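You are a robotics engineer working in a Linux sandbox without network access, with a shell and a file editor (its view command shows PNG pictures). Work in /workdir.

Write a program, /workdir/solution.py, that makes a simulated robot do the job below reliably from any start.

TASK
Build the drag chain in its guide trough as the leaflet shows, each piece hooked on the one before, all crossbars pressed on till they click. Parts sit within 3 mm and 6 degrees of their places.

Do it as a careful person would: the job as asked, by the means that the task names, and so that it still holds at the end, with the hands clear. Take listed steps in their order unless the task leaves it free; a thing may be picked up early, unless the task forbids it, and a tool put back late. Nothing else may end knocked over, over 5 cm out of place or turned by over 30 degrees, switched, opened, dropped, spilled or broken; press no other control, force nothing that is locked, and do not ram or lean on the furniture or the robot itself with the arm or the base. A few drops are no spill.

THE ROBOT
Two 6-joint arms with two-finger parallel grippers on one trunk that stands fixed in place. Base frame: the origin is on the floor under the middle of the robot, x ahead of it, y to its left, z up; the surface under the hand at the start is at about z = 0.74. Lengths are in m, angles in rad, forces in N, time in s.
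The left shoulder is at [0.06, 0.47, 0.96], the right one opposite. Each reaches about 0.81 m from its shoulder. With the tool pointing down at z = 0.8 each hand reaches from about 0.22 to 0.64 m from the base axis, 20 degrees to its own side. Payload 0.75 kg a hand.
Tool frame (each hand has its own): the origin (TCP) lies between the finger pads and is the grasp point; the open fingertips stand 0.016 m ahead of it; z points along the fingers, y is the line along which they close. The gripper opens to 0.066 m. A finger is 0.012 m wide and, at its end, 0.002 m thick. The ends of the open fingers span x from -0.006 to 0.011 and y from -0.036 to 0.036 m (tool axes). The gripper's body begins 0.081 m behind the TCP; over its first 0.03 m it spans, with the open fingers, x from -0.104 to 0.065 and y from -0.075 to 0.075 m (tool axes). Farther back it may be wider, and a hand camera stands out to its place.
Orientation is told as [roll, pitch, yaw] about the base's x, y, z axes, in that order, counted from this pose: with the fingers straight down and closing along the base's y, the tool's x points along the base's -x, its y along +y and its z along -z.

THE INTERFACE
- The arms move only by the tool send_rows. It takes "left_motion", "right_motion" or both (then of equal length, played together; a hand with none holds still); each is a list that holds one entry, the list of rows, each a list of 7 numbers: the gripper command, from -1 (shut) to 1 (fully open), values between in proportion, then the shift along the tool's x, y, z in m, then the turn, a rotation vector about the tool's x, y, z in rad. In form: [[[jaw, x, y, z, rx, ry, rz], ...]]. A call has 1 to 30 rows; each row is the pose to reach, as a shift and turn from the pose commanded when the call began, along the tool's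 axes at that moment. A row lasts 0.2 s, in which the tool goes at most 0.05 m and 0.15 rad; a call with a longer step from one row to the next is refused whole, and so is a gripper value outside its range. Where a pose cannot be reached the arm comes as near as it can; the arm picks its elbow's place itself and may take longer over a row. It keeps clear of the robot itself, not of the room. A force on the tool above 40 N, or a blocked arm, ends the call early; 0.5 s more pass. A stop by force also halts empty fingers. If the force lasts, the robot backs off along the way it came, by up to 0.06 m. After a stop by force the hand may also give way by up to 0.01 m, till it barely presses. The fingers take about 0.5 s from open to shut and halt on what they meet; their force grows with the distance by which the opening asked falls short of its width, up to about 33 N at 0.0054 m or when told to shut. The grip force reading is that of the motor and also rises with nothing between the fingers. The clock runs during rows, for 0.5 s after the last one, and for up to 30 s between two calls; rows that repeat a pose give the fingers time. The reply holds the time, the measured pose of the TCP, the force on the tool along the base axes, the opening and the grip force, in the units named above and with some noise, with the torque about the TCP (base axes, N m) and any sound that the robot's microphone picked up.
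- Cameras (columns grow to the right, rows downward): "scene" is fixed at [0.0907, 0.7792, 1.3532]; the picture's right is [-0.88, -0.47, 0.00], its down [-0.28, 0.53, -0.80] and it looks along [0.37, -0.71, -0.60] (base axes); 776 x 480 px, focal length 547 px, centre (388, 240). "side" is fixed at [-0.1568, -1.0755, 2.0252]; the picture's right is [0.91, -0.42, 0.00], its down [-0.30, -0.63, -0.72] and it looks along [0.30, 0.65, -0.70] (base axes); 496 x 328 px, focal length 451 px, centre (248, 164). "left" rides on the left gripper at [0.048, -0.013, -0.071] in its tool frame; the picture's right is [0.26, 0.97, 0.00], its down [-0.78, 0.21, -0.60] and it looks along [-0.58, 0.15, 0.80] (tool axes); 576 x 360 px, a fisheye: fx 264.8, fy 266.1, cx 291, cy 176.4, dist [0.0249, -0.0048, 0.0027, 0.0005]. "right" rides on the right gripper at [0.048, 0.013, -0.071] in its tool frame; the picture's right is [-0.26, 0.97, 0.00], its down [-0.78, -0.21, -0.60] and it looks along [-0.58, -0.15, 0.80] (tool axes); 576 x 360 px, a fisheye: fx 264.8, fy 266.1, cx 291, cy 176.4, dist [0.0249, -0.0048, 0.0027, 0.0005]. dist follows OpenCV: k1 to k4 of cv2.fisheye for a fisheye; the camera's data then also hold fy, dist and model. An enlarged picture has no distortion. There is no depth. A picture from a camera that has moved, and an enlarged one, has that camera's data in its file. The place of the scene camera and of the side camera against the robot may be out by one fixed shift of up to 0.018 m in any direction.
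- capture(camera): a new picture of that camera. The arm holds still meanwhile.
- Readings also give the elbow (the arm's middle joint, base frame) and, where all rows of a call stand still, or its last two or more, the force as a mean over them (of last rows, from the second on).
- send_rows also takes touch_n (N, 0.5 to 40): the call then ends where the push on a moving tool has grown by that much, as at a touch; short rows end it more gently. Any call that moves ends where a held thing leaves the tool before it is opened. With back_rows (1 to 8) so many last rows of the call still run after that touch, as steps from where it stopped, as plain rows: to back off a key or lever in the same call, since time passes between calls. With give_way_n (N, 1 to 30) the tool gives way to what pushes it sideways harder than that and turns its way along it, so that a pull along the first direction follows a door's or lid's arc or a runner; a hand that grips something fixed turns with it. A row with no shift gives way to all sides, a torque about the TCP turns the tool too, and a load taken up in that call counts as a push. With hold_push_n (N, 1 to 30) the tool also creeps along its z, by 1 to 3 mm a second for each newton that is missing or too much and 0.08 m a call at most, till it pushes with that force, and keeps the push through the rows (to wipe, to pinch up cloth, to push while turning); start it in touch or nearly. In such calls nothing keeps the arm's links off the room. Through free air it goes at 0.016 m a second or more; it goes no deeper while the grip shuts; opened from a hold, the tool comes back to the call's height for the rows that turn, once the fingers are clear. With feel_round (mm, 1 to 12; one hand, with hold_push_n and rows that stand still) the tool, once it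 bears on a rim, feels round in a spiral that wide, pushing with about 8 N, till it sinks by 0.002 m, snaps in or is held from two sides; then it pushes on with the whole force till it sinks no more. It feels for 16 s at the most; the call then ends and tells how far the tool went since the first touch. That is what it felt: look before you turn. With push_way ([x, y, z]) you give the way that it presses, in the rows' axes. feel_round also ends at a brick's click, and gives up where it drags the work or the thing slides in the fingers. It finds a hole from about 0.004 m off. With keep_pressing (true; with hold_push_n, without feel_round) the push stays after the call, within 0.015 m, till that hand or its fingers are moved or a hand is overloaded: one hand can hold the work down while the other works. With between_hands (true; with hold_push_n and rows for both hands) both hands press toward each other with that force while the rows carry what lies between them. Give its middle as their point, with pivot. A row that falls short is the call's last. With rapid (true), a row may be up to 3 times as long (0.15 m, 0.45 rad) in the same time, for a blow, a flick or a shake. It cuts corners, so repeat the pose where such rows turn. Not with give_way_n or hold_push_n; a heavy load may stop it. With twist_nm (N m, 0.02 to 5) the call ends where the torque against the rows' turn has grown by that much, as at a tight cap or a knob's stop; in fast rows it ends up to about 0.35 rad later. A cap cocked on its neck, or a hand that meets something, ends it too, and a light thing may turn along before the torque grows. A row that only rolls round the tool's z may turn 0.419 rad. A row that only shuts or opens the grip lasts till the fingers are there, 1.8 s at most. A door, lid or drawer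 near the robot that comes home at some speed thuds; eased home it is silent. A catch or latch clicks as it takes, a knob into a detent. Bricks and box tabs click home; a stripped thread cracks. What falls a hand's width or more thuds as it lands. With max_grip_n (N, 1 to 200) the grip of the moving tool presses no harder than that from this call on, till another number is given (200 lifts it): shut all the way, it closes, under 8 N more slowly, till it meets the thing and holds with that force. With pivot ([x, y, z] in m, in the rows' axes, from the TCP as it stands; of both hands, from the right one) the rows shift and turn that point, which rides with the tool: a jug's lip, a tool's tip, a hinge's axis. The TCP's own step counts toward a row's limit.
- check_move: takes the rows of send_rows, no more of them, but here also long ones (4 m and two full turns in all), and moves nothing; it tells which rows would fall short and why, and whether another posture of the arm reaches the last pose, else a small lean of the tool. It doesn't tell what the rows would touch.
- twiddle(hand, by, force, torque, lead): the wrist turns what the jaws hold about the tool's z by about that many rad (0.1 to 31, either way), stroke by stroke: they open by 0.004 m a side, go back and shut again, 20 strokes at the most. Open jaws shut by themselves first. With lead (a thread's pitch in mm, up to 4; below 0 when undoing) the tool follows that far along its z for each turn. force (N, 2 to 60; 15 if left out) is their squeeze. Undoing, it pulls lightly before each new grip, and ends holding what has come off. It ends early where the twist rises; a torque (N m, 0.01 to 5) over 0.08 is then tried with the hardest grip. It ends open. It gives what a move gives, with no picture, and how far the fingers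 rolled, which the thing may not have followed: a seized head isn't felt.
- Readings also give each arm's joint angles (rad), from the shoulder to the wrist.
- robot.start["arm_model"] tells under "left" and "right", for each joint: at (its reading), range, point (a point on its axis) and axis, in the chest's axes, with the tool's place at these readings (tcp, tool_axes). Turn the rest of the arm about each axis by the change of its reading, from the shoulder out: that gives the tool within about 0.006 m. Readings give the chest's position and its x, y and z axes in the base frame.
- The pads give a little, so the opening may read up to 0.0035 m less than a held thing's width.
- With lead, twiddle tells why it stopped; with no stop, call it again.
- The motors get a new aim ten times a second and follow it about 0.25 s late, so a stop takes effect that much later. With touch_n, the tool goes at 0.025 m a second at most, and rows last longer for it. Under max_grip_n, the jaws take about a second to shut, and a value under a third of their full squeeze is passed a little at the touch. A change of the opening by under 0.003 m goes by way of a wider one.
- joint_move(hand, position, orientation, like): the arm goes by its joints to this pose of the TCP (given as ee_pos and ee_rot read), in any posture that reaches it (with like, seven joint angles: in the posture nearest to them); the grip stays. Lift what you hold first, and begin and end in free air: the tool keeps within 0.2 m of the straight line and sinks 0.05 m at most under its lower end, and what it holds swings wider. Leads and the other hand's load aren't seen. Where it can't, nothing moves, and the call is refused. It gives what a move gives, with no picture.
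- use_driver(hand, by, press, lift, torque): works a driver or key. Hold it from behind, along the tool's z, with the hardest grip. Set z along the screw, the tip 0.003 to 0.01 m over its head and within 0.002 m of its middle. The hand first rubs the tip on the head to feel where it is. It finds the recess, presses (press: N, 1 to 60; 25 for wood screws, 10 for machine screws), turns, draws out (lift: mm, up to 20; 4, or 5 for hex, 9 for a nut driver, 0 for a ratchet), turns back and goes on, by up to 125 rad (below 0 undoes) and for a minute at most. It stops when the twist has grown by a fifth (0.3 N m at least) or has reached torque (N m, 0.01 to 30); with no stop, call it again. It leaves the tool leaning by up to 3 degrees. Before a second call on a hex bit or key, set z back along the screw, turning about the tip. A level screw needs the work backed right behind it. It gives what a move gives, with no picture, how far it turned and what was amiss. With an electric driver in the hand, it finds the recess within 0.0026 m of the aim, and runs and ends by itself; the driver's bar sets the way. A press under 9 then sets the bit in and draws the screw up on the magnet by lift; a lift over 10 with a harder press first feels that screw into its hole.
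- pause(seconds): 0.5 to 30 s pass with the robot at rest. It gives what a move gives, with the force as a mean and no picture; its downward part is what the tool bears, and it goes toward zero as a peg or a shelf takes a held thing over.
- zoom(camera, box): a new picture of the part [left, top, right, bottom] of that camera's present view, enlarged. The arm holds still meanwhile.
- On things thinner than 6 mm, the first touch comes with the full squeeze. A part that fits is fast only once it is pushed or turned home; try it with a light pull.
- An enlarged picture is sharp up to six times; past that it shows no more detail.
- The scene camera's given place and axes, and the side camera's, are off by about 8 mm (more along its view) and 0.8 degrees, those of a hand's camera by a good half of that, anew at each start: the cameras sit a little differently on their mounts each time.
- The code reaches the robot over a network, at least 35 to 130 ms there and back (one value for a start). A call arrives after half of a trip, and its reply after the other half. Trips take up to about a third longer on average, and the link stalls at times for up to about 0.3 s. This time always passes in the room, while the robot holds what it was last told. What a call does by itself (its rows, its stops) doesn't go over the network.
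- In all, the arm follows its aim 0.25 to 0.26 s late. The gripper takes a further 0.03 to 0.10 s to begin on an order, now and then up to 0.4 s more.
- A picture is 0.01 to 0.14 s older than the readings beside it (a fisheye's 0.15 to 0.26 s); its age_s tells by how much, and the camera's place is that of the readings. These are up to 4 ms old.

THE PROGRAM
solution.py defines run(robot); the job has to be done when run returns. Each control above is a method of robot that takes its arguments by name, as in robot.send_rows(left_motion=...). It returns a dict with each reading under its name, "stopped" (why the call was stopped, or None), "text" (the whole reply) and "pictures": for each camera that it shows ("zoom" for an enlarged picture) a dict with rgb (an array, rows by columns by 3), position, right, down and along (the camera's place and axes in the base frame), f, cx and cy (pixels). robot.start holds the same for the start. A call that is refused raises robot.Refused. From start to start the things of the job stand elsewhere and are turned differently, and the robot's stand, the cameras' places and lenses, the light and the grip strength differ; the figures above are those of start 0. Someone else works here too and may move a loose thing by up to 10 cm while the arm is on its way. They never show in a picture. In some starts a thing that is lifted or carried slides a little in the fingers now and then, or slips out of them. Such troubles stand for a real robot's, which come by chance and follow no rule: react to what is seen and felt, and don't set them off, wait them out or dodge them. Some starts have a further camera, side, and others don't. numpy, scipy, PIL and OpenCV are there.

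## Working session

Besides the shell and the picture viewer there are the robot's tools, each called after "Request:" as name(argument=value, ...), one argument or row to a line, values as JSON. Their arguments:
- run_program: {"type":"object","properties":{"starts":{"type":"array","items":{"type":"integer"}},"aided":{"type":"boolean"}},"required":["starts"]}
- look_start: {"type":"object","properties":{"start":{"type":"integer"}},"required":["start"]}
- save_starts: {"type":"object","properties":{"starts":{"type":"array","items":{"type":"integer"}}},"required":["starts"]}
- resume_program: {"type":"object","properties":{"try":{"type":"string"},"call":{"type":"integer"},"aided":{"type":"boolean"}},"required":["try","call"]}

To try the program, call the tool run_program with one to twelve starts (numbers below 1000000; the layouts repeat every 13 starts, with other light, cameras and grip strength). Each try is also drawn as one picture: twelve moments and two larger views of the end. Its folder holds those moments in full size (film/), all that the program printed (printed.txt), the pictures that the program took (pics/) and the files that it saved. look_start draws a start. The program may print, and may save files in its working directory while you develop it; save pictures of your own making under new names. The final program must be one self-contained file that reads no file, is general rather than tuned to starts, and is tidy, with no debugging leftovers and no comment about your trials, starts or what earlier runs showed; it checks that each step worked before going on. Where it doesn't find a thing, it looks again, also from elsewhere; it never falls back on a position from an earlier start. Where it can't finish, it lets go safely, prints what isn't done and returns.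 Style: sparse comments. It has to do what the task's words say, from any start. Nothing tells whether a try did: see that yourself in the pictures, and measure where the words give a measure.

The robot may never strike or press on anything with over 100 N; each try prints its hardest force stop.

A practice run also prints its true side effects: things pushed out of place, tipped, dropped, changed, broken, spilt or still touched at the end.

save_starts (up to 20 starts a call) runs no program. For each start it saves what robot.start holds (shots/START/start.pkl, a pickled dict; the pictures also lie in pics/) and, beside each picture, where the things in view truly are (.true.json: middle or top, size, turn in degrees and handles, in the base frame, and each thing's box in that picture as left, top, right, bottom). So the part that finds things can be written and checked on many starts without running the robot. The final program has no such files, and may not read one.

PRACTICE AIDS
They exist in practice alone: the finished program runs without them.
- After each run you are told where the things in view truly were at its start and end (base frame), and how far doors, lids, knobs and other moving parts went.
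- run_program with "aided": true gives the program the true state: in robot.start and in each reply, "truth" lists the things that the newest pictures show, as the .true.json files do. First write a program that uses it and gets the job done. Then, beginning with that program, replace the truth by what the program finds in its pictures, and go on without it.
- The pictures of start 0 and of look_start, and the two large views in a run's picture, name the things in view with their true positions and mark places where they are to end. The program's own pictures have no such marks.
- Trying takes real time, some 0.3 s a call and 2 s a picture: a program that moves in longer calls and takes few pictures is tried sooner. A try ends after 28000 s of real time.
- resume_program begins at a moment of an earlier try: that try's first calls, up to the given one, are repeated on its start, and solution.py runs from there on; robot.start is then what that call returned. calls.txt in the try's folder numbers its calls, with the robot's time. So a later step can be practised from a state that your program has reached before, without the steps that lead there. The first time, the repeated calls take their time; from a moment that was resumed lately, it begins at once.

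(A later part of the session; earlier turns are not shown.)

```bash
cd /workdir; cat src/i_bench.py src/g_arm.py
```

```text
# ---------------------------------------------------------------- what stands where

COUNTS = {"anchor": 1, "link": LINK_COUNT, "end": 1, "bar": LINK_COUNT}
UPRIGHT = np.eye(4)
STANCES = {kind: [UPRIGHT, turn(x=np.pi / 2), turn(x=-np.pi / 2), turn(x=np.pi)] for kind in COUNTS}
STANCES["bar"] = [UPRIGHT, turn(y=np.pi / 2), turn(y=np.pi)]
FLAT = deviations((8 * MM, 8 * MM, 0.3 * MM), (0.3 * DEG, 0.3 * DEG, 10 * DEG))
ASKEW = deviations((8 * MM, 8 * MM, 2 * MM), 10 * DEG)
GOOD_FIT = 0.42
ALONG = np.arange(-0.42, 0.42, 0.005)
LEAFLET_LEAN = 0.4


class Thing:
    def __init__(self, kind, shape, estimate):
        self.kind, self.shape, self.estimate = kind, shape, estimate
        self.T = np.eye(4)
        self.state = "lost"
        self.failed_grasps = []
        self.slot = estimate.enrol(self, ASKEW)

    def absorb(self, step):
        self.T = nudged(self.T, step)

    def put(self, T, spread, state="loose"):
        self.T, self.state = T, state
        self.estimate.loosen(self.slot, spread, keep=0.0)

    def bad_luck(self, grasp):
        return sum(0.5 + 1.5 * (failed.width == grasp.width) for failed in self.failed_grasps)

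    @property
    def middle(self):
        return apply(self.T, self.shape.middle)


class Bench:
    """Keeps track of the kit and the parts. A part is lost, loose, held or fitted."""

    def __init__(self, estimate, kit_pose):
        self.estimate = estimate
        self.board, self.trough = Thing("board", BOARD, estimate), Thing("trough", TROUGH, estimate)
        self.board.put(kit_pose, deviations((0.02, 0.02, 1e-4), (1e-4, 1e-4, 3 * DEG)))
        self.leaflet = np.ones(len(ALONG))
        self.tumbled = False
        self.parts = [Thing(kind, SHAPES[kind], estimate) for kind, count in COUNTS.items() for _ in range(count)]

    def those(self, *states, kind=None):
        return [part for part in self.parts if part.state in states and kind in (None, part.kind)]

    def beyond_board(self, points):
        local = apply(inv(self.board.T), points)[..., :2]
        return np.maximum(BOARD_LOW - local, local - BOARD_HIGH).max(-1)

    def expect(self, view, thing):
        """A thing's pose in the camera frame, how that depends on the estimate, and its covariance."""
        arm, back = view.arm, inv(view.pose)
        carried = lever(thing.T[:3, 3] - arm.place(view.q)[:3, 3]) @ arm.sensitivity(view.q)
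        H = both(back) @ self.estimate.rows((thing.slot, np.eye(6)), (arm.slot, -carried))
        return back @ thing.T, H, self.estimate.spread(H)

    def learn(self, H, expected, prior, fit, noise):
        pull = (fit.information + prior) @ offset(fit.T, expected)
        blur = np.linalg.inv(np.eye(6) + fit.information * np.square(noise))
        self.estimate.update(H, blur @ fit.information, blur @ pull)

    def bodies(self, view, but=None):
        back = inv(view.pose)
        return [(thing.shape, back @ thing.T, 0.0) for thing in [self.board, self.trough, *self.those("loose", "fitted")]
                if thing is not but]

    def align(self, view, reaches, noise):
        """Matches the green of the board, which works from far off."""
        expected, H, spread = self.expect(view, self.board)
        prior = np.linalg.inv(spread + np.diag(noise ** 2))
        fit = refine(GreenView(view), SHORELINE, expected, prior, reaches)
        if fit.count > 30:
            self.learn(H, expected, prior, fit, noise)
        return fit.score

    def track(self, view, thing):
        """Refits a thing near its known pose: True if it is there, False if not, None if out of sight."""
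        expected, H, spread = self.expect(view, thing)
        others = self.bodies(view, thing)
        if thing in self.parts and view.share(thing.shape, expected, others) < 0.15:
            return None
        noise = deviations((0.15 * MM, 0.15 * MM, 0.3 * MM), 0.15 * DEG) * max(1, norm(expected[:3, 3]) / 0.15)
        prior = np.linalg.inv(spread + np.diag(noise ** 2))
        doubt = 2.5 * view.f * np.sqrt(np.trace(spread[:2, :2])) / norm(expected[:3, 3])
        fit = refine(view, thing.shape, expected, prior, (int(np.clip(doubt, 4, 25)), 4, 3), others)
        thing.kind == 'trough' and fit.count > 100 and dbg('      trough', fit.count, round(fit.score, 2)) #D
        if fit.count < 30:
            return None
        if view.merit(thing.kind, fit) < GOOD_FIT:
            return None if view.share(thing.shape, expected, others) < 0.6 else False
        self.learn(H, expected, prior, fit, noise)
        return True

    def observe(self, view):
        """Brings everything up to date from one picture and returns the parts it showed."""
        view.arm.wander(view.q)
        self.track(view, self.board)
        self.track(view, self.trough)
        seen = []
        for part in sorted(self.those("loose", "fitted"), key=lambda part: norm(part.middle - view.pose[:3, 3])):
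            there = self.track(view, part)
            if there:
                seen.append(part)
            elif there is not None and part.state == "loose":
                part.state = "lost"
                dbg('LOST', part.kind, part.middle / MM) #D
        return seen + self.discover(view)

    def jostle(self):
        """Work on the chain may have shifted the trough and what is in it."""
        for thing in [self.trough, *self.those("fitted")]:
            angle = (0.15 if thing is self.trough else 0.4) * DEG
            self.estimate.loosen(thing.slot, deviations((0.6 * MM, 0.6 * MM, 0), (0, 0, angle)))

    def discover(self, view):
        found = []
        for kind in COUNTS:
            for spot in self.spots(view, kind) if self.those("lost", kind=kind) else ():
                for part in self.those("lost", kind=kind)[:1]:
                    if self.locate(view, part, spot):
                        found.append(part)
        return found

    def spots(self, view, kind):
        """Places where a patch of this kind's colour and size belongs to no known thing."""
        height = BOARD_Z + SHAPES[kind].middle[2]
        per_mm = MM * view.f / max(view.pose[2, 3] - height, 0.1) / 4
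        open_ground = view.clear * ~view.cover([body[:2] for body in self.bodies(view)], 3)

        def small(mask):
            return cv2.resize(mask * open_ground, None, fx=0.25, fy=0.25, interpolation=cv2.INTER_AREA)

        grey = cv2.GaussianBlur(small(view.grey), (0, 0), 4 * per_mm) > 0.5
        core = cv2.distanceTransform(np.uint8(grey), cv2.DIST_L2, 3) > 36 * per_mm
        backdrop = cv2.distanceTransform(np.uint8(~core), cv2.DIST_L2, 3) < 40 * per_mm
        size = (8 if kind == "bar" else 20) * per_mm
        mask = small(view.colours[kind]) * ~backdrop
        heat = cv2.GaussianBlur(mask, (0, 0), size, borderType=cv2.BORDER_CONSTANT)
        for _ in range(10):
            _, top, _, pixel = cv2.minMaxLoc(heat)
            if top < 0.25:
                return
            cv2.circle(heat, pixel, int(20 * per_mm + size), 0, -1)
            spot = view.ground(4 * np.array(pixel) + 1.5, height)
            if self.on_table(spot):
                yield spot

    def on_table(self, points):
        ahead = apply(inv(self.board.T), points)[..., 1] > TABLE_FRONT - 0.01
        return ahead & (self.beyond_board(points) < 0.16) & (self.before_leaflet(points) > 0.003)

    def map_leaflet(self, views):
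        """The leaflet is the large grey patch behind the board."""
        behind = np.arange(BOARD_HIGH[1] + 0.01, 0.45, 0.005)
        grid = apply(self.board.T, np.dstack(np.meshgrid(ALONG, behind, [-BOARD_THICKNESS], indexing="ij")))
        total, count = plan_view(views, grid, lambda view: view.grey)
        paper = np.uint8(cv2.blur(np.float32(total >= 0.7 * count), (3, 3)) > 0.4)
        paper = cv2.morphologyEx(paper, cv2.MORPH_CLOSE, np.ones((3, 3)))
        paper = cv2.morphologyEx(paper, cv2.MORPH_OPEN, np.ones((15, 13))) & (count > 0.5)
        foot = np.where(paper.sum(1) > 5, behind[paper.argmax(1)], 1.0)
        self.leaflet = cv2.erode(foot, np.ones((7, 1))).ravel()

    def before_leaflet(self, points):
        x, y, z = np.moveaxis(apply(inv(self.board.T), points), -1, 0)
        return np.interp(x, ALONG, self.leaflet, 1, 1) + LEAFLET_LEAN * z - y

    def locate(self, view, part, spot):
        """Searches all headings and stances of a part round a spot."""
        shape, back, others = part.shape, inv(view.pose), self.bodies(view, part)
        reach = 25 * MM * view.f / norm(apply(back, spot))
        best = (GOOD_FIT + 0.05, None, None)
        for stance in STANCES[part.kind] if self.tumbled else STANCES[part.kind][:1 + (part.kind == "bar")]:
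            rough = []
            for yaw in np.arange(0, 360, 12) * DEG:
                T = pose(spot) @ turn(z=yaw) @ stance @ pose(-shape.middle)
                _, pixels, normals, rim = view.visible(shape, back @ T, every=3)
                if len(pixels) > 25:
                    slip, score = view.slide(pixels, normals, rim, reach)
                    moved = view.ground(view.project(apply(back, spot)) + slip, spot[2])
                    rough.append((score, pose(moved - spot) @ T))
            for score, T in sorted(rough, key=first)[-4:]:
                for start, spread in self.restings(view, shape, T) if score > 0.2 else ():
                    prior = belief(spread[:3], spread[3:], back)
                    wide = int(np.clip(reach / 4, 6, 20))
                    fit = refine(view, shape, back @ start, prior, (wide, wide // 2, 3), others, every=2)
                    merit = view.merit(part.kind, fit) - 0.02 * (spread is ASKEW) - 0.02 * (stance is not UPRIGHT)
                    if (merit > best[0] and view.share(shape, fit.T, others) > 0.6
                            and self.vacant(part, view.pose @ fit.T) and view.stands_out(part.kind, fit.T, others)):
                        best = merit, view.pose @ fit.T, score
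            if best[0] > 0.6 and part.kind != "bar":
                break
        part.merit = best[0]; part.rough = best[2]; best[1] is None or dbg('found', part.kind, apply(best[1], shape.middle) / MM, round(best[0], 2)) #D
        if best[1] is not None:
            edge = np.abs(self.beyond_board(apply(best[1], shape.middle))) < shape.radius
            part.put(best[1], ASKEW if edge else FLAT)
            self.track(view, part)
        return best[1] is not None

    def vacant(self, part, T):
        middle = apply(T, part.shape.middle)
        twins = [other for other in self.those("loose", "fitted", kind=part.kind) if other is not part]
        apart = (12 if part.kind == "bar" else 35) * MM
        return self.on_table(middle) and all(norm(middle - twin.middle) > apart for twin in twins)

    def restings(self, view, shape, T):
        """Ways to rest that look like T: on the board, on the table, or tipped over the board's edge."""
        middle, R = apply(T, shape.middle), T[:3, :3]
        pixel = view.project(apply(inv(view.pose), middle))
        beyond = self.beyond_board(middle)

        def on(level, rotation):
            height = level - ((shape.corners - shape.middle) @ rotation.T)[:, 2].min()
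            return pose(view.ground(pixel, height), rotation) @ pose(-shape.middle)

        if beyond < 15 * MM:
            yield on(BOARD_Z, R), FLAT
        if beyond > 0:
            yield on(TABLE_Z, R), FLAT
        if -25 * MM < beyond < shape.radius:
            outward = unit([self.beyond_board(middle + MM * axis) - beyond for axis in np.eye(3)])
            sideways = R[:, 1] * np.sign(R[:, 1] @ outward)
            for way, angle in ((outward, 14), (sideways, 18), (outward, 30)):
                yield on(TABLE_Z, rot(np.cross(UP, way) * angle * DEG) @ R), ASKEW


# ---------------------------------------------------------------- arms

TABLE_Z = 0.74
BOARD_Z = TABLE_Z + BOARD_THICKNESS
TRAVEL_Z = BOARD_Z + 60 * MM
OPEN_GAP = 66 * MM
ZOOM_BOX = [141, 0, 441, 250]
ROW_SHIFT, ROW_TURN, ROWS_PER_CALL = 0.04, 0.13, 22
JOINT_PLAY = np.array([0.002, 0.0145, 0.0045, 0.0035, 0.003, 0.0015])
WANDER = deviations(0.8 * MM, 0.2 * DEG)


class Dropped(Exception):
    pass


class Arm:
    """Moves one arm in true coordinates. A joint trails its aim by its play, which is made up for."""

    def __init__(self, robot, name, estimate):
        self.robot, self.name, self.estimate = robot, name, estimate
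        self.linkage = Linkage(robot.start["arm_model"][name], np.array(robot.start["chest position"]))
        self.side = np.sign(self.linkage.shoulder[1])
        self.errors = np.zeros(24)
        self.slot = estimate.enrol(self, np.r_[np.full(6, 0.04), deviations(0.01, 0.01),
                                               deviations(2 * MM, 0.006), WANDER])
        self.lag = np.zeros(6)
        self.snaps = self.pops = 0
        self.jaw = 1.0
        self.held = self.grip = None
        self.room_ahead = np.ones_like
        self.camera = self.told_camera = None
        self.note(robot.start)
        self.last_seen_from = self.q

    def note(self, reply):
        rotation = Rotation.from_euler("xyz", reply[self.name + "_ee_rot"]).as_matrix() @ TOOL_DOWN
        self.read = pose(reply[self.name + "_ee_pos"], rotation)
        self.gap = reply[self.name + "_finger_gap"]
        self.force = np.array(reply.get(self.name + "_mean force", reply[self.name + "_wrist_force"]))
        self.q = self.linkage.solve(self.read)

    def picture(self):
        view = View(self.robot.zoom(camera=self.name, box=ZOOM_BOX)["pictures"]["zoom"])
        if self.camera is None:
            self.camera = self.told_camera = inv(self.read) @ view.told
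        view.arm, view.gap = self, self.gap
        view.q = self.linkage.solve(view.told @ inv(self.told_camera))
        view.block([(make_fingers(self.gap), inv(self.camera), 0.7 * MM)])
        return view

    def wander(self, q):
        """What the error model misses changes from one posture to the next."""
        keep = np.exp(-norm(q - self.last_seen_from) - 0.02)
        self.last_seen_from = q
        self.errors[18:] *= keep
        self.estimate.loosen(slice(self.slot.stop - 6, self.slot.stop), WANDER * np.sqrt(1 - keep ** 2), keep)

    def absorb(self, step):
        self.errors += step

    def mounts(self):
        """The true arm is the ideal one with shifted joint zeros, between these two small offsets."""
        shoulder = pose(self.linkage.shoulder)
        return (nudged(shoulder, self.errors[6:12]) @ inv(shoulder),
                nudged(np.eye(4), self.errors[12:18] + self.errors[18:]))

    def place(self, q):
        stand, flange = self.mounts()
        return stand @ self.linkage.forward(q + self.errors[:6])[0] @ flange

    def joints(self, T):
        stand, flange = self.mounts()
        return self.linkage.solve(inv(stand) @ T @ inv(flange)) - self.errors[:6]

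    def freedom(self, T):
        q = self.joints(T)
        return np.minimum(self.linkage.freedom(q), self.linkage.freedom(q + self.errors[:6]))

    @property
    def tool(self):
        return self.place(self.q)

    def sensitivity(self, q):
        T, J = self.linkage.forward(q + self.errors[:6])
        return np.c_[J, lever(T[:3, 3] - self.linkage.shoulder), both(T), both(T)]

    def send(self, aims, **options):
        """Plays joint aims as rows."""
        back = inv(self.linkage.forward(self.q + self.lag)[0])
        steps = [back @ self.linkage.forward(aim)[0] for aim in aims]
        rows = [[float(v) for v in (self.jaw, *step[:3, 3], *rotvec(step))] for step in steps]
        return self.play_rows(rows, aims[-1], options)

    def play_rows(self, rows, aim, options):
        reply = self.robot.send_rows(**{self.name + "_motion": [rows]}, **options)
        self.note(reply)
        self.lag = np.clip(aim - self.q, -JOINT_PLAY, JOINT_PLAY) * (not reply["stopped"])
        heard = str(reply.get("heard"))
        self.snaps += heard.count("snap") + heard.count("click")
        self.pops += heard.count("pop")
        if self.held is not None and self.gap < MM:
            raise Dropped
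        return reply

    def follow(self, path, holds=2, **options):
        """Goes through these joint angles, in as many calls as it takes."""
        path = list(path) + [path[-1]] * holds
        while True:
            aims, last, lag = [self.q + self.lag], self.q, self.lag
            while path and len(aims) < ROWS_PER_CALL:
                q = path.pop(0)
                moving = np.abs(q - last) > 2e-4
                lag = np.where(moving, np.sign(q - last) * JOINT_PLAY, lag)
                last = np.where(moving, q, last)
                step = self.linkage.forward(q)[1] @ (q + lag - aims[-1])
                count = int(max(norm(step[:3]) / ROW_SHIFT, norm(step[3:]) / ROW_TURN) / 1.1) + 1
                aims += list(np.linspace(aims[-1], q + lag, count + 1)[1:])
            reply = self.send(aims[1:], **options)
            if reply["stopped"] or not path:
                return reply

    def line(self, goal, stride=15 * MM, **options):
        """Goes straight to a pose."""
        start = self.tool
        step = offset(goal, start)
        count = int(max(norm(step[:3]) / stride, norm(step[3:]) / ROW_TURN)) + 1
        return self.follow([self.joints(nudged(start, step * (i + 1) / count)) for i in range(count)], **options)

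    def outline(self):
        """Points of the hand and its load, in the tool frame."""
        return HAND if self.held is None else np.vstack([HAND, apply(self.grip, self.held.shape.corners)])

    def travel(self, goal):
        """Goes to a pose by the joints, over everything on the table and clear of the leaflet."""
        outline = self.outline()

        def raised(T):
            T = shift(z=max(0.0, TRAVEL_Z - apply(T, outline)[:, 2].min())) @ T
            return shift(x=np.clip(self.room_ahead(apply(T, outline)).min(), -0.08, 0)) @ T

        start = self.tool
        ends = self.joints(raised(start)), self.joints(raised(goal))
        poses = [start] + [raised(self.place(q)) for q in np.linspace(*ends, 30)] + [goal]
        steps = np.array([offset(b, a) for a, b in zip(poses, poses[1:])])
        rows = np.r_[0, np.cumsum(np.maximum(norm(steps[:, :3]) / ROW_SHIFT, norm(steps[:, 3:]) / ROW_TURN))]
        ramp = np.arange(1, rows[-1] + 4)
        ramp = np.cumsum(np.minimum(np.minimum(ramp, ramp[::-1]), 3))
        joints = self.joints(np.array(poses))
        return self.follow(np.array([np.interp(ramp / ramp[-1] * rows[-1], rows, j) for j in joints.T]).T)

    def push(self, shifts, **options):
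        """Shifts the aim by these offsets in turn, without turning it."""
        rows = [[self.jaw, *map(float, step @ self.tool[:3, :3]), 0.0, 0.0, 0.0] for step in np.array(shifts)]
        aim = self.linkage.solve(pose(shifts[-1]) @ self.linkage.forward(self.q + self.lag)[0])
        return self.play_rows(rows, aim, options)

    def set_jaw(self, gap):
        self.jaw = float(2 * min(gap / OPEN_GAP, 1) - 1)

    def squeeze(self, gap):
        self.set_jaw(gap)
        self.push(np.zeros((3, 3)))

    def miss(self, goal, point):
        return apply(goal, point) - apply(self.tool, point)

    def steer(self, goal, point, tolerance):
        """Trims a point of the tool to its goal; the tolerance is along, across and up. Gives up at a touch."""
        across = unit(goal[:3, 1] * (1, 1, 0))
        axes = np.array([np.cross(across, UP), across, UP])
        free = self.force
        for _ in range(8):
            miss = axes @ self.miss(goal, point)
            off = np.abs(miss) > np.array(tolerance) * MM
            if not off.any() or self.force[2] - free[2] > 7 or norm(self.force - free) > 18:
                break
            step = (0.7 * miss + 0.3 * MM * np.sign(miss) * off) @ axes
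            step *= min(1, 10 * MM / norm(step))
            self.push([step / 2, step, step])
        return norm(self.miss(goal, point))
```

```bash
cd /workdir; cat src/d_view.py src/e_kin.py src/f_estimate.py
```

```text
# ---------------------------------------------------------------- pictures

SLIDE_LIMIT = 60
LENIENCY = {"anchor": 0.0, "end": 0.0, "link": 0.08, "bar": -0.05}


class View:
    """An undistorted picture and the camera's pose as the robot tells it."""

    def __init__(self, picture):
        self.rgb = np.ascontiguousarray(picture["rgb"], np.uint8)
        self.f = picture["f"]
        self.centre = np.array([picture["cx"], picture["cy"]]) - 0.5
        axes = np.array([picture["right"], picture["down"], picture["along"]]).T
        self.told = pose(picture["position"], Rotation.from_matrix(axes).as_matrix())
        self.size = np.array(self.rgb.shape[1::-1])
        self.tone = cv2.GaussianBlur(16 * np.sqrt(self.rgb.astype(np.float32) + 8), (0, 0), 0.8)
        self.block([])

    def project(self, points):
        return self.f * points[..., :2] / np.maximum(points[..., 2:], 1e-3) + self.centre

    def ray(self, pixel):
        return unit(np.r_[(np.asarray(pixel) - self.centre) / self.f, 1.0])

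    def inside(self, pixels, margin=3):
        return ((pixels >= margin) & (pixels <= self.size - 1 - margin)).all(-1)

    def sample(self, image, pixels):
        pixels = pixels.astype(np.float32)
        return cv2.remap(image, pixels[..., 0], pixels[..., 1], cv2.INTER_LINEAR, borderMode=cv2.BORDER_REPLICATE)

    def visible(self, shape, T, others=(), every=1):
        """Edge points of a shape at T (camera frame): places, pixels, pixel normals, silhouette flags."""
        points, out, rim = shape.outline(inv(T)[:3, 3], every)
        points, out = apply(T, points), out @ T[:3, :3].T
        keep = (points[:, 2] > 0.02) & self.inside(self.project(points))
        points, out, rim = points[keep], out[keep], rim[keep]
        for other, place, margin in [*others, *self.blockers]:
            back = inv(place)
            keep = ~other.hides(apply(back, points), back[:3, 3], margin)
            points, out, rim = points[keep], out[keep], rim[keep]
        return points, self.project(points), unit(out[:, :2]), rim

    def edges_near(self, pixels, normals, reach, count=4):
        """Distances along each normal to the strongest like-directed edges, and their strengths."""
        steps = np.arange(-reach - 2, reach + 3)
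        line = pixels[:, None] + steps[:, None] * normals[:, None]
        side = 1.5 * normals[:, None, ::-1] * (1, -1)
        left, mid, right = (self.sample(self.tone, line + k * side) for k in (-1, 0, 1))
        profile = (left + mid + right) / 3
        across = norm(profile[:, 2:] - profile[:, :-2]) / 2
        along = norm(left - right)[:, 2:-2] / 3
        return crests(across, steps[2:-2], along < 0.6 * across[:, 1:-1], count)

    @property
    def pose(self):
        return self.arm.place(self.q) @ self.arm.camera

    @cached_property
    def chroma(self):
        r, g, b = np.moveaxis(cv2.GaussianBlur(self.rgb.astype(np.float32), (0, 0), 1.0) + 6, 2, 0)
        return np.dstack([(g - r) / (g + r), (b - g) / (b + g)])

    @cached_property
    def green(self):
        share = np.minimum(self.chroma[..., 0], (self.chroma[..., 0] - 1.5 * self.chroma[..., 1]) / 2)
        return np.clip((share - 0.03) / 0.06, 0, 1)

    @cached_property
    def grey(self):
        return (np.abs(self.chroma - (0, 0.02)) < 0.07).all(-1)

    @cached_property
    def colours(self):
        """For each kind of part, the pixels that have its colour."""
        cyan, blue = np.moveaxis(self.chroma, 2, 0)
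        light = cv2.GaussianBlur(self.rgb.mean(2), (0, 0), 1.0)
        board = np.median(light[self.green > 0.5]) if self.green.mean() > 0.03 else np.median(light)
        return {"anchor": (cyan > 0.03) & (blue > 0.05) & (cyan + blue > 0.15), "end": cyan + blue < -0.36,
                "link": self.grey & (light < 1.25 * board), "bar": self.grey & (light > min(1.2 * board, 215))}

    def merit(self, kind, fit):
        """A fit's score, lessened where the picture lacks the part's colour."""
        if kind not in self.colours or not fit.score:
            return fit.score
        inside = self.cover([(SHAPES[kind], fit.T)], -1) & (self.clear > 0)
        own, filled = (mask[inside].sum() / (inside.sum() + 1) for mask in (self.colours[kind], self.colours[kind] | self.grey))
        return fit.score * min(1, own / 0.3) * min(1, filled / 0.8) + LENIENCY[kind]

    def stands_out(self, kind, T, others):
        """False where the part's colour runs on beyond its outline, as it does on paper."""
        body = [(SHAPES[kind], T)]
        ring = self.cover(body, 10) & ~self.cover(body + [other[:2] for other in others], 3) & (self.clear > 0)
        return self.colours[kind][ring].sum() < (0.2 if kind == "bar" else 0.5) * ring.sum()

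    def share(self, shape, T, others=()):
        """How much of a shape's outline is in plain sight."""
        if not self.inside(self.project(apply(T, shape.corners))).any():
            return 0.0
        return len(self.visible(shape, T, others, 4)[0]) / max(len(shape.outline(inv(T)[:3, 3], 4)[0]), 1)

    def ground(self, pixel, height):
        """The point at this height that a pixel shows."""
        eye = self.pose
        ray = eye[:3, :3] @ self.ray(pixel)
        return eye[:3, 3] + ray * (height - eye[2, 3]) / min(ray[2], -0.02)

    def block(self, blockers):
        """Sets the (shape, pose, margin) bodies that hide part of the picture."""
        self.blockers = blockers
        self.clear = np.float32(~self.cover([blocker[:2] for blocker in blockers], 6))

    def cover(self, bodies, grow=0):
        """The pixels that these (shape, pose) pairs take up."""
        mask = np.zeros(self.rgb.shape[:2], np.uint8)
        for shape, T in bodies:
            for hull in shape.hulls:
                points = apply(T, hull)
                if points[:, 2].max() > 0.02:
                    cv2.fillConvexPoly(mask, cv2.convexHull(np.int32(np.round(self.project(points)))), 1)
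        kernel = np.ones((2 * abs(grow) + 1,) * 2, np.uint8)
        return (cv2.dilate if grow > 0 else cv2.erode)(mask, kernel) > 0

    @cached_property
    def edge_maps(self):
        """At half size, for eight directions: how near a clear edge of that direction is."""
        small = cv2.resize(self.tone, None, fx=0.5, fy=0.5, interpolation=cv2.INTER_AREA)
        gx, gy = cv2.Sobel(small, -1, 1, 0) / 12, cv2.Sobel(small, -1, 0, 1) / 12
        xx, yy, xy = dot(gx, gx), dot(gy, gy), dot(gx, gy)
        angle, size = 0.5 * np.arctan2(2 * xy, xx - yy), np.sqrt(xx + yy)
        grid = np.dstack(np.meshgrid(np.arange(size.shape[1]), np.arange(size.shape[0])))
        across = np.dstack([np.cos(angle), np.sin(angle)])
        crest = clarity(size) * (size >= np.maximum(self.sample(size, grid + across), self.sample(size, grid - across)))
        maps = []
        for k in range(8):
            layer = (crest * np.cos(angle - k * np.pi / 8) ** 20).astype(np.float32)
            layer = cv2.GaussianBlur(cv2.dilate(layer, np.ones((3, 3))), (0, 0), 1.0)
            maps.append(np.pad(layer, SLIDE_LIMIT))
        return np.array(maps)

    def slide(self, pixels, normals, rim, reach):
        """The shift of these edge pixels, within reach, that matches the picture best; and how well."""
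        r = int(min(reach / 2, SLIDE_LIMIT - 1))
        layers = np.round(np.arctan2(normals[:, 1], normals[:, 0]) * 8 / np.pi).astype(int) % 8
        corners = np.round(pixels / 2 - 0.25).astype(int) + SLIDE_LIMIT - r
        trust = np.where(rim, 1.0, 0.4).tolist()
        total = np.zeros((2 * r + 1, 2 * r + 1), np.float32)
        for k, (u, v), w in zip(layers.tolist(), corners.tolist(), trust):
            total += w * self.edge_maps[k, v:v + 2 * r + 1, u:u + 2 * r + 1]
        v, u = np.unravel_index(total.argmax(), total.shape)
        return 2.0 * np.array([u - r, v - r]), total[v, u] / max(sum(trust), 1)

    def slid(self, T, point, pixels):
        """T carried round the camera so that point (camera frame) moves by pixels."""
        axis = np.cross(unit(point), self.ray(self.project(point) + pixels))
        return turn(*axis) @ T


def crests(profile, places, valid, count):
    """The highest peaks of each row: where they lie and how high they are."""
    a, b, c = profile[:, :-2], profile[:, 1:-1], profile[:, 2:]
    height = np.where((b >= a) & (b > c) & valid, b, 0)
    best = np.argsort(-height, axis=1)[:, :count]
    places = places + np.clip(0.5 * (a - c) / np.minimum(a - 2 * b + c, -1e-6), -1, 1)
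    return np.take_along_axis(places, best, 1), np.take_along_axis(height, best, 1)


def clarity(strength):
    excess = np.maximum(strength - 1.5, 0)
    return excess / (excess + 4)


class Fit:
    """A pose (camera frame), the share of its edges that the picture shows, and its certainty."""

    def __init__(self, T, score=0.0, count=0, information=None):
        self.T, self.score, self.count = T, score, count
        self.information = np.zeros((6, 6)) if information is None else information


def slopes(view, points, normals, origin):
    """How far each edge pixel moves along its normal for a step of the body about origin."""
    along = np.c_[normals, -dot(normals, points[:, :2]) / points[:, 2]] * (view.f / points[:, 2:])
    return np.c_[along, np.cross(points - origin, along)]


def belief(place_sd, turn_sd, axes=None):
    """Information matrix for a pose known to these deviations along the given axes."""
    axes = np.eye(3) if axes is None else axes[:3, :3]
    weights = np.r_[np.ones(3) / np.square(place_sd), np.ones(3) / np.square(turn_sd)]
    both = np.kron(np.eye(2), axes)
    return both @ np.diag(weights) @ both.T


def refine(view, shape, T, prior, reaches=(10, 5, 3), others=(), expected=None, every=1):
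    """Moves T till the shape's edges lie on the picture's; prior ties it to expected."""
    expected = T if expected is None else expected
    fit = Fit(T)
    for reach in reaches:
        points, pixels, normals, rim = view.visible(shape, T, others, every)
        if len(points) < 12:
            return Fit(T)
        places, strengths = view.edges_near(pixels, normals, reach)
        clear = clarity(strengths)
        trust = np.where(rim, 1.0, 0.5)
        body = apply(inv(T), points)
        for spread in np.geomspace(0.6 * reach, max(0.2 * reach, 0.8), 5):
            points = apply(T, body)
            misses = places - dot(view.project(points) - pixels, normals)[:, None]
            votes = clear * np.exp(-0.5 * (misses / spread) ** 2)
            votes *= (trust / (votes.sum(1) + 0.25))[:, None]
            J = slopes(view, points, normals, T[:3, 3])
            scale = every / (2.0 * spread) ** 2
            information = scale * (J.T * votes.sum(1)) @ J
            pull = scale * J.T @ (votes * misses).sum(1) + prior @ offset(expected, T)
            T = nudged(T, np.linalg.solve(information + prior, pull))
        hits = (clear * np.exp(-0.5 * (misses / 1.3) ** 2)).max(1)
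        fit = Fit(T, hits @ trust / trust.sum(), len(points) * every, information)
    return fit


# ---------------------------------------------------------------- kinematics

JOINTS = [0, 1, 3, 4, 5, 6]
JOINT_AXES = np.eye(3)[[2, 1, 1, 0, 1, 0]]
TOOL_DOWN = np.diag([-1.0, 1.0, -1.0])


class Linkage:
    """Waist, shoulder, elbow and a spherical wrist; all angles are zero when stretched along x."""

    def __init__(self, model, chest):
        points = np.array(model["point"])[JOINTS] + chest
        tool = pose(model["tcp"] + chest, np.array(model["tool_axes"]).T)
        self.shoulder = points[1]
        self.upper, self.fore = norm(points[2] - points[1]), norm(points[4] - points[2])
        self.hand = norm(tool[:3, 3] - points[4])
        q = self.solve(tool)
        signs = np.sign(dot(self.forward(q)[1][3:].T, np.array(model["axis"])[JOINTS]))
        ends = q + signs * (np.array(model["range"])[JOINTS].T - np.array(model["at"])[JOINTS])
        self.low, self.high = ends.min(0), ends.max(0)

    def forward(self, q):
        """The tool's pose and its Jacobian."""
        R, points, axes = np.eye(3), [self.shoulder], []
        for axis, angle, length in zip(JOINT_AXES, q, (0, self.upper, self.fore, 0, 0, self.hand)):
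            R = R @ rot(axis * angle)
            axes.append(R @ axis)
            points.append(points[-1] + length * R[:, 0])
        tip = points.pop()
        return pose(tip, R) @ turn(y=np.pi / 2), np.c_[np.cross(axes, tip - points), axes].T

    def solve(self, T):
        """Joint angles for one pose or many. The elbow comes out straight where a pose is too far."""
        pointing = T[..., :3, 2]
        reach = T[..., :3, 3] - self.hand * pointing - self.shoulder
        a, b = self.upper, self.fore
        bend = np.arccos(np.clip((dot(reach, reach) - a * a - b * b) / (2 * a * b), -1, 1))
        rise = np.arcsin(unit(reach)[..., 2]) + np.arctan2(b * np.sin(bend), a + b * np.cos(bend))
        ahead = unit(reach * (1, 1, 0))
        fore = np.cos(rise - bend)[..., None] * ahead + np.sin(rise - bend)[..., None] * UP
        elbow_axis, wrist_axis = np.cross(UP, ahead), np.cross(fore, pointing)
        return np.stack([np.arctan2(reach[..., 1], reach[..., 0]), -rise, bend,
                         np.arctan2(dot(np.cross(elbow_axis, wrist_axis), fore), dot(elbow_axis, wrist_axis)),
                         np.arctan2(norm(wrist_axis), dot(fore, pointing)),
                         np.arctan2(dot(wrist_axis, T[..., :3, 0]), dot(wrist_axis, T[..., :3, 1]))], -1)

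    def freedom(self, q):
        """A measure (rad) of the room left to the joint limits, a straight elbow and a straight wrist."""
        limits = np.minimum(q - self.low, self.high - q).min(-1)
        return np.minimum.reduce([2 * limits, q[..., 2], q[..., 4]])


# ---------------------------------------------------------------- estimation

class Estimate:
    """A Kalman filter over the errors of both arms and the poses of all things."""

    def __init__(self):
        self.cov = np.zeros((0, 0))
        self.members = []

    def enrol(self, member, deviations):
        slot = slice(len(self.cov), len(self.cov) + len(deviations))
        self.cov = np.pad(self.cov, (0, len(deviations)))
        self.members.append((member, slot))
        self.loosen(slot, deviations)
        return slot

    def loosen(self, slot, deviations, keep=1.0):
        self.cov[slot] *= keep
        self.cov[:, slot] *= keep
        self.cov[slot, slot] += np.diag(np.square(deviations))

    def rows(self, *blocks):
        H = np.zeros((len(blocks[0][1]), len(self.cov)))
        for slot, block in blocks:
            H[:, slot] += block
        return H

    def spread(self, H):
        return H @ self.cov @ H.T

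    def update(self, H, information, pull):
        link = self.cov @ H.T
        gain = link @ np.linalg.inv(np.eye(len(H)) + information @ H @ link)
        self.cov -= gain @ information @ link.T
        self.cov = (self.cov + self.cov.T) / 2
        step = gain @ pull
        for member, slot in self.members:
            member.absorb(step[slot])


def deviations(place, angle):
    return np.r_[np.ones(3) * place, np.ones(3) * angle]


def lever(arm):
    """Carries a small motion over to a point that rides along at this offset."""
    M = np.eye(6)
    M[:3, 3:] = np.cross(np.eye(3), arm).T
    return M


def both(R):
    return np.kron(np.eye(2), R[:3, :3])
```

```bash
cd /workdir; cat src/a_geom.py src/b_shape.py src/c_models.py; cat dev/hook.py dev/common.py dev/n.sh dev/pic.py dev/t_tr.py dev/build.py dev/ed.py
```

```text
"""Builds the drag chain: anchor, links, end bracket, then the crossbars.

Poses are 4x4 matrices. Things are located by fitting edge models to pictures.
"""
from copy import copy
from functools import cache, cached_property
from itertools import product

import cv2
import numpy as np
from scipy.spatial.transform import Rotation

MM = 0.001
DEG = np.pi / 180
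UP = np.array([0.0, 0.0, 1.0])
HANDS = ("left", "right")


# ---------------------------------------------------------------- poses

def pose(position=(0, 0, 0), rotation=None):
    T = np.eye(4)
    T[:3, 3] = position
    if rotation is not None:
        T[:3, :3] = rotation
    return T


def rot(vector):
    return cv2.Rodrigues(np.array(vector, float))[0]


def rotvec(R):
    return Rotation.from_matrix(R[:3, :3]).as_rotvec()


def shift(x=0.0, y=0.0, z=0.0):
    return pose((x, y, z))


def turn(x=0.0, y=0.0, z=0.0):
    return pose(rotation=rot((x, y, z)))


def inv(T):
    return pose(-T[:3, :3].T @ T[:3, 3], T[:3, :3].T)


def apply(T, points):
    return np.asarray(points) @ T[:3, :3].T + T[:3, 3]


def nudged(T, step):
    """T shifted by step[:3] and turned about its own origin by step[3:], in outer axes."""
    return pose(T[:3, 3] + step[:3], rot(step[3:]) @ T[:3, :3])


def offset(goal, T):
    """The step that nudges T to goal."""
    return np.r_[goal[:3, 3] - T[:3, 3], rotvec(goal[:3, :3] @ T[:3, :3].T)]


def norm(v):
    return np.linalg.norm(v, axis=-1)


def unit(v):
    v = np.asarray(v, float)
    return v / np.maximum(norm(v), 1e-12)[..., None]


def dot(a, b):
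    return np.einsum("...i,...i->...", a, b)


def first(entry):
    return entry[0]


def heading(T):
    return np.arctan2(T[1, 0], T[0, 0])


# ---------------------------------------------------------------- shapes

class Shape:
    """Points along a body's edges, and convex solids that tell what it hides. Built in mm."""

    def __init__(self, spacing=1.5):
        self.spacing = spacing
        self.rows, self.solids, self.hulls = [], [], []

    def edge(self, a, b, normal1, normal2, bevel):
        count = max(1, int(round(norm(b - a) / self.spacing)))
        core = -bevel * (normal1 + normal2) / (1 + normal1 @ normal2)
        for s in (np.arange(count) + 0.5) / count:
            self.rows.append([*(a + s * (b - a) + core) * MM, *unit(b - a), *normal1, *normal2, bevel * MM])

    def loft(self, base, top, bevel=0.3, edges=True, solid=True, hole=False):
        """A body between two outlines with matching corners."""
        base, top = np.array(base, float), np.array(top, float)
        area = np.cross(base, np.roll(base, -1, 0)).sum(0)
        if area @ (top.mean(0) - base.mean(0)) < 0:
            base, top, area = base[::-1], top[::-1], -area
        cap = unit(area)
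        sides = unit(np.cross(np.roll(base, -1, 0) - top, np.roll(top, -1, 0) - base))
        if hole:
            sides = -sides
        for i in range(len(base) if edges else 0):
            j = (i + 1) % len(base)
            self.edge(base[i], base[j], -cap, sides[i], bevel)
            self.edge(top[i], top[j], cap, sides[i], bevel)
            if sides[i - 1] @ (base[j] - base[i]) < -1e-6:
                self.edge(base[i], top[i], sides[i - 1], sides[i], bevel)
        if solid and not hole:
            normals = np.vstack([sides, cap, -cap])
            self.solids.append(np.c_[normals, dot(normals, np.vstack([base, top[0], base[0]])) * MM])
            self.hulls.append(np.vstack([base, top]) * MM)

    def prism(self, outline, axis, low, high, **options):
        outline = np.array(outline, float)
        self.loft(np.insert(outline, axis, low, 1), np.insert(outline, axis, high, 1), **options)

    def box(self, xs, ys, zs, **options):
        self.prism([(xs[0], ys[0]), (xs[1], ys[0]), (xs[1], ys[1]), (xs[0], ys[1])], 2, *zs, **options)

    def done(self):
        rows = np.array(self.rows)
        self.points, self.tangents, self.normal1, self.normal2 = (rows[:, i:i + 3] for i in (0, 3, 6, 9))
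        self.bevel = rows[:, 12]
        self.sharp = dot(self.normal1, self.normal2) < 0.8
        self.planes = np.vstack(self.solids)
        self.first_plane = np.cumsum([0] + [len(s) for s in self.solids[:-1]])
        self.corners = np.vstack(self.hulls)
        self.middle = (self.corners.min(0) + self.corners.max(0)) / 2
        self.radius = norm(self.corners - self.middle).max()
        return self

    def outline(self, eye, every=1):
        """Edge points that face the eye: places, outward directions, and which are silhouettes."""
        sight = eye - self.points
        front1, front2 = dot(sight, self.normal1) > 0, dot(sight, self.normal2) > 0
        rim = front1 != front2
        index = np.flatnonzero(rim | (front1 & self.sharp))[::every]
        rim = rim[index]
        ridge = unit(self.normal1[index] + self.normal2[index])
        out = unit(np.cross(self.tangents[index], sight[index]))
        out *= np.where(dot(out, ridge) < 0, -1, 1)[:, None]
        points = self.points[index] + self.bevel[index, None] * np.where(rim[:, None], out, ridge)
        probes = self.points[index] + (1.42 * self.bevel[index, None] + 0.1 * MM) * ridge
        seen = ~self.hides(probes, eye)
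        return points[seen], out[seen], rim[seen]

    def hides(self, points, eye, margin=0.0):
        hidden = np.zeros(len(points), bool)
        sight = unit(points - eye)
        near = np.flatnonzero(norm(np.cross(sight, self.middle - eye)) < self.radius + margin)
        if len(near):
            normals, reach = self.planes[:, :3], self.planes[:, 3] + margin
            start = (normals @ points[near].T - reach[:, None]).astype(np.float32)
            slope = (normals @ eye - reach).astype(np.float32)[:, None] - start
            slope[slope == 0] = 1e-12
            crossing = -start / slope
            enter = np.maximum.reduceat(np.where(slope < 0, crossing, 0), self.first_plane)
            leave = np.minimum.reduceat(np.where(slope > 0, crossing, 1), self.first_plane)
            hidden[near] = (np.maximum(enter, 0) < np.minimum(leave, 1)).any(0)
        return hidden


def arc(u, v, radius, first, last, count):
    angles = np.radians(np.linspace(first, last, count))
    return list(zip(u + radius * np.cos(angles), v + radius * np.sin(angles)))


def circle(u, v, radius):
    return arc(u, v, radius, 0, 337.5, 16)


def lattice(xs, ys, zs):
    return np.array(list(product(xs, ys, zs))) * MM


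# Chain pieces: x runs from the hooks to the studs, z up from the underside.

PITCH = 50 * MM
PART_WIDTH = 56 * MM
LINK_COUNT = 6
ANCHOR_SEAT = shift(-172 * MM, 0, 6 * MM)
BAR_SEAT = shift(z=15 * MM)
BOARD_LOW, BOARD_HIGH = np.array([-0.39, -0.167]), np.array([0.39, 0.143])
BOARD_THICKNESS = 10 * MM
TABLE_FRONT = -0.202
TROUGH_HALF = np.array([228, 34.5]) * MM
FINGERTIP = np.array([5, 0, 16]) * MM
SIDES = (1, -1)


def add_body(shape, walls, floor, thickness, holes=()):
    for side in SIDES:
        shape.box(walls, (side * 19.75, side * 28), (0, 27))
    shape.box(floor, (-20.5, 20.5), (0, thickness))
    for x in holes:
        shape.prism(circle(x, 0, 3.65), 2, 0, thickness, hole=True, bevel=0.1)


def add_studs(shape):
    for side in SIDES:
        shape.prism([(7, 0), *arc(25, 17, 17, -90, 90, 11), (7, 34)], 1, side * 19.75, side * 23.4)
        shape.prism(circle(25, 17, 4.9), 1, side * 22.5, side * 28)


def add_hooks(shape):
    nose = arc(-25, 17, 17, 90, 234, 9)
    slot = [(-33.4, 2.5), (-30.4, 7.5), *arc(-25, 17, 5.4, 180, 0, 9), (-19.6, 5), (-17.6, 0)]
    for side in SIDES:
        span = (side * 24.2, side * 28)
        shape.prism([(-7, 0), (-7, 34), *nose, *slot], 1, *span, solid=False)
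        shape.box((-19.6, -7), span, (0, 34), edges=False)
        shape.prism([(-30.4, 33), *nose[2:], (-30.4, 6)], 1, *span, edges=False)
        shape.prism([(-30.4, 22.4), (-19.6, 22.4), (-19.6, 34), (-25, 34), (-30.4, 33)], 1, *span, edges=False)


def make_link():
    shape = Shape()
    add_body(shape, (-7, 7), (-7, 16), 3.7)
    add_studs(shape)
    add_hooks(shape)
    return shape.done()


def make_anchor():
    shape = Shape()
    add_body(shape, (-45.2, 7), (-45.2, 7), 4.7, holes=(-33.2, -14.2))
    add_studs(shape)
    return shape.done()


def make_end():
    shape = Shape()
    add_body(shape, (-7, 42.2), (-7, 42.2), 4.7, holes=(12.1, 30.2))
    add_hooks(shape)
    return shape.done()


def make_bar():
    shape = Shape(0.8)
    shape.box((-6.5, 6.5), (-28, 28), (12, 21), bevel=0.9)
    for side in SIDES:
        leg = [(15, 0), (16.8, 0), (19.15, 2.8), (19.15, 13), (15, 13)]
        shape.prism([(side * y, z) for y, z in leg], 0, -6.5, 6.5, bevel=0.1)
    return shape.done()


def make_trough():
    shape = Shape(5.0)
    shape.box((-228, 228), (-34.4, 34.4), (0, 6))
    for side in SIDES:
        wall = [(29, 6), (35, 6), (35, 12.3), (33.1, 15), (30.9, 15), (29, 12.3)]
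        shape.prism([(side * y, z) for y, z in wall], 0, -228, 228, bevel=0.2)
    shape.spacing = 1.0
    shape.box((-228, -221), (-29, 29), (6, 20), bevel=0.6)
    for x in (-205.2, -186.2):
        shape.prism(circle(x, 0, 2.9), 2, 6.2, 18.5, bevel=0.7)
    return shape.done()


def make_board():
    """Its one hull is the label, the only part of it that is not green."""
    shape = Shape(2.5)
    shape.box(*np.c_[BOARD_LOW, BOARD_HIGH] / MM, (-BOARD_THICKNESS / MM, 0), bevel=1.0)
    shape.done().hulls = [lattice((-381, -279), (-164, -152), (0,))]
    return shape


def make_fingers(gap):
    shape = Shape(1.0)
    tip = np.array([(0, 0, 16), (10, 0, 16), (10, 1.6, 16), (0, 1.6, 16)])
    taper = np.array([(-13.3, 3.7, -36.5), (3.3, 3.7, -36.5), (7.3, 16.3, -36.5), (-9, 20, -36.5)])
    for side in SIDES:
        flip, place = np.array([1, side, 1]), (0, gap / MM / 2, 0)
        shape.loft((tip + 2.4 * taper + place) * flip, (tip + place) * flip, bevel=0.1)
        shape.box((0, 30), side * (place[1] + np.array([3, 40])), (-75, -38), edges=False)
    return shape.done()


SHAPES = {"anchor": make_anchor(), "link": make_link(), "end": make_end(), "bar": make_bar()}
TROUGH, BOARD = make_trough(), make_board()
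FINGER = np.vstack([lattice((-1, 5, 11), (0, 3), (16,)), lattice((-4, 4, 12), (1, 7), (8,)),
                    lattice((-8, 2, 13), (2, 12), (-2,)), lattice((-13, 1, 15), (3, 18), (-14,)),
                    lattice((-17, 20), (5, 27), (-30,)), lattice((-24, 28), (7, 38), (-50,))])
PALM = np.vstack([lattice(np.linspace(-104, 65, 9), (-75, 75), (-81,)),
                  lattice((-104, 65), np.linspace(-50, 50, 5), (-81,)), lattice((65,), (-30, 0, 30), (-68,))])
HAND = np.vstack([lattice((-1, 11), (-36, 36), (16,)), PALM])


import pickle as _pk, time as _tm
np.set_printoptions(precision=1,suppress=True,linewidth=170,formatter={'float':lambda v:f'{v:.1f}'})
def six(v): return np.r_[v[:3]/MM,v[3:]/DEG]
class Logged:
    job=None
    def __init__(s,robot):
        s.robot=robot; s.start=robot.start; s.Refused=robot.Refused; s.log=[('start',{},s.strip(robot.start))]; s.truth=robot.start.get('truth'); s.t=0; s.snaps={}
        global ROBOT; ROBOT=s; s.f=open('notes.txt','w')
    def strip(s,r):
        r=dict(r); r['pictures']={k:{a:b for a,b in p.items() if a!='rgb'} for k,p in r.get('pictures',{}).items()}; return r
    def snap(s):
        j=s.job; b=j and j.bench
        if not b: return
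        s.snaps[len(s.log)]=dict(cov=np.float32(j.estimate.cov),leaflet=b.leaflet,tumbled=b.tumbled,chain=[b.parts.index(p) for p in j.chain],
            things=[(t.T,t.state) for t in [b.board,b.trough,*b.parts]],
            arms=[dict(errors=a.errors.copy(),camera=a.camera,told_camera=a.told_camera,grip=a.grip,held=None if a.held is None else b.parts.index(a.held),gap=a.gap,q=a.q,last_seen_from=a.last_seen_from) for a in j.arms])
    def __getattr__(s,n):
        def f(**k):
            if n=='zoom': s.snap()
            r=getattr(s.robot,n)(**k); s.log.append((n,k,s.strip(r))); s.t=r.get('time_s',s.t)
            if n in('zoom','capture') and r.get('truth'): s.truth=r['truth']
            if r['stopped']: dbg('STOPPED',r['stopped'][:110])
            if r.get('heard') not in (None,'snap'): dbg('HEARD',r['heard'])
            return r
        return f
    def save(s): _pk.dump(s.log,open('log.pkl','wb')); _pk.dump(s.snaps,open('snaps.pkl','wb')); dbg('END cpu',round(_tm.process_time())); s.f.close()
def dbg(*a): print(f'[{len(ROBOT.log)-1}]',*a,file=ROBOT.f,flush=True)
LIMIT=99
_run=run
def run(robot):
    r=Logged(robot)
    try: _run(r)
    except BaseException:
        import traceback; dbg(traceback.format_exc()); print('CRASH')
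    finally: r.save()
import sys,glob,pickle,json,time
sys.path.insert(0,'/workdir/dev')
from mos import mos
for f in sorted(glob.glob('/workdir/src/[a-y]_*.py')):
    exec(compile(open(f).read(),f,'exec'))
np.set_printoptions(precision=2,suppress=True,linewidth=170)
def draw(view,items,img=None,k=1):
    if img is None: img=cv2.resize(view.rgb[...,::-1],None,fx=k,fy=k,interpolation=cv2.INTER_CUBIC).copy()
    for it in items:
        shape,T=it[:2]
        _,px,n,rim=view.visible(shape,T,it[2] if len(it)>2 else ())
        for p,r in zip(px,rim):
            q=np.round((p+0.5)*k-0.5).astype(int)
            img[q[1],q[0]]=(0,0,255) if r else (0,255,255)
    return img
def six(v): return np.r_[v[:3]/MM,v[3:]/DEG]
def loadpic(f):
    p=json.load(open(f[:-4]+'.json')); p['rgb']=cv2.imread(f)[...,::-1]; return p
KN={'blue anchor bracket':'anchor','orange end bracket':'end','loose chain link':'link','white crossbar':'bar','guide trough':'trough'}
def layout(s):
    out={}
    for f in glob.glob(f'/workdir/shots/{s%13}/pics/*.true.json'):
        for t in [v for v in json.load(open(f)).values() if isinstance(v,list)][0]:
            if t['name'] in KN: out[(t['name'],tuple(t['centre']))]=dict(t,kind=KN[t['name']])
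    return list(out.values())
class Replay:
    def __init__(s,run):
        s.dir=run; s.L=pickle.load(open(run+'/log.pkl','rb')); s.start=s.L[0][2]
        s.files=dict(zip([i for i,l in enumerate(s.L) if l[0]=='zoom'],sorted(glob.glob(run+'/pics/*_zoom.png'))))
    def zoom(s,**k):
        p=dict(s.L[s.i][2]['pictures']['zoom']); p['rgb']=cv2.imread(s.files[s.i])[...,::-1]; return {'pictures':{'zoom':p}}
    def views(s,arms):
        for s.i,(n,k,r) in enumerate(s.L):
            if 'left_ee_pos' in r:
                for a in arms: a.note(r)
            if n=='zoom': v=[a for a in arms if a.name==k['camera']][0].picture(); v.i=s.i; yield v
def dbg(*a): pass
import os
LIMIT=99
def rundir(a):
    n,s=a.split('_'); return f'/workdir/runs/{int(n):03d}_start{s}'
class RR(Replay):
    i=0
    def __init__(s,run):
        Replay.__init__(s,run if '/' in run else rundir(run))
        s.files=dict(zip([i for i,l in enumerate(s.L) if l[0]=='zoom'],sorted(glob.glob(s.dir+'/pics/*_zoom.png'),key=lambda f:int(os.path.basename(f).split('_')[0]))))
    def zoom(s,**k): s.i+=1; assert s.L[s.i][0]=='zoom'; return Replay.zoom(s)
    def send_rows(s,**k): s.i+=1; assert s.L[s.i][0]=='send_rows'; return s.L[s.i][2]
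    @cached_property
    def snaps(s): return pickle.load(open(s.dir+'/snaps.pkl','rb'))
    def restore(s,i):
        i=max(k for k in s.snaps if k<=i); S=s.snaps[i]; j=Job(s); b=j.bench=Bench(j.estimate,np.eye(4))
        j.estimate.cov=np.float64(S['cov']); b.leaflet=S['leaflet']; b.tumbled=S['tumbled']; j.chain=[b.parts[k] for k in S['chain']]
        for t,(T,st) in zip([b.board,b.trough,*b.parts],S['things']): t.T,t.state=T,st
        for a,d in zip(j.arms,S['arms']):
            a.__dict__.update(d); a.errors=a.errors.copy(); a.held=None if d['held'] is None else b.parts[d['held']]; a.room_ahead=b.before_leaflet
        s.i=i-1; a=[a for a in j.arms if a.name==s.L[i][1]['camera']][0]
        return j,a.picture()
#!/bin/bash
# n.sh run start from to [exclude]
awk -v a=$3 -v b=$4 '{i=substr($1,2)+0} i>=a&&i<=b' /workdir/runs/$(printf %03d $1)_start$2/notes.txt | grep -vE "${5:- trough }" | sed 's/  */ /g' | cut -c1-170
import sys,pickle,glob,os
sys.path.insert(0,'/workdir/dev'); from mos import mos
fs=[]; run=None; scale=0.7; cols=3
for a in sys.argv[1:]:
    if '_' in a:
        n,s=a.split('_'); run=f'/workdir/runs/{int(n):03d}_start{s}'; L=pickle.load(open(run+'/log.pkl','rb'))
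        F=dict(zip([i for i,l in enumerate(L) if l[0]=='zoom'],sorted(glob.glob(run+'/pics/*_zoom.png'),key=lambda f:int(os.path.basename(f).split('_')[0]))))
    elif '.' in a: scale=float(a)
    elif a[0]=='c': cols=int(a[1:])
    else: fs.append(F[max(i for i in F if i<=int(a))])
if os.path.exists('/workdir/pics/m0.png'): os.remove('/workdir/pics/m0.png')
mos(fs,'/workdir/pics/m0.png',min(cols,len(fs)),scale)
exec(open('/workdir/dev/common.py').read())
ims=[]; k=.75
for a in sys.argv[1:]:
    if '_' in a: R=RR(a); continue
    if '.' in a: k=float(a); continue
    j,v=R.restore(int(a)); B=j.bench; om=View.merit; out=[]
    def merit(self,kind,fit):
        m=om(self,kind,fit); out.append(f'{kind} {fit.score:.2f}/{m:.2f}'); return m
    View.merit=merit; B.discover=lambda v:[]
    things=B.bodies(v)[2:]
    if v.arm.held is not None: fit_load(v); bl=v.blockers.pop(); img=draw(v,[bl[:2]]); v.blockers.append(bl)
    else: img=None
    P=B.those('loose','fitted'); B.observe(v); View.merit=om
    print(a,out[-14:])
    ims.append(draw(v,[(p.shape,inv(v.pose)@p.T,B.bodies(v,p)) for p in P+[B.trough]],img))
if os.path.exists('/workdir/pics/m0.png'): os.remove('/workdir/pics/m0.png')
mos(ims,'/workdir/pics/m0.png',min(3,len(ims)),k)
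import sys,glob,re
src=''.join(open(f).read() for f in sorted(glob.glob('/workdir/src/[a-z]_*.py')))
if len(sys.argv)==1: src=''.join(l for l in src.splitlines(True) if not l.rstrip().endswith('#D')).rstrip()+'\n'
for f in sys.argv[1:]: src+='\n'+(f if '=' in f else open('/workdir/dev/'+f+'.py').read())
open('/workdir/solution.py','w').write(src)
compile(src,'solution.py','exec')
def ed(f,*pairs):
    p='/workdir/src/'+f; s=open(p).read()
    for a,b in zip(pairs[::2],pairs[1::2]):
        if isinstance(a,tuple):
            assert s.count(a[0])==1,(f,a,s.count(a[0])); i=s.index(a[0]); j=s.index(a[1],i+1) if a[1] else len(s); s=s[:i]+b+s[j:]
        else:
            assert s.count(a)==1,(f,a,s.count(a)); s=s.replace(a,b)
    open(p,'w').write(s)
```

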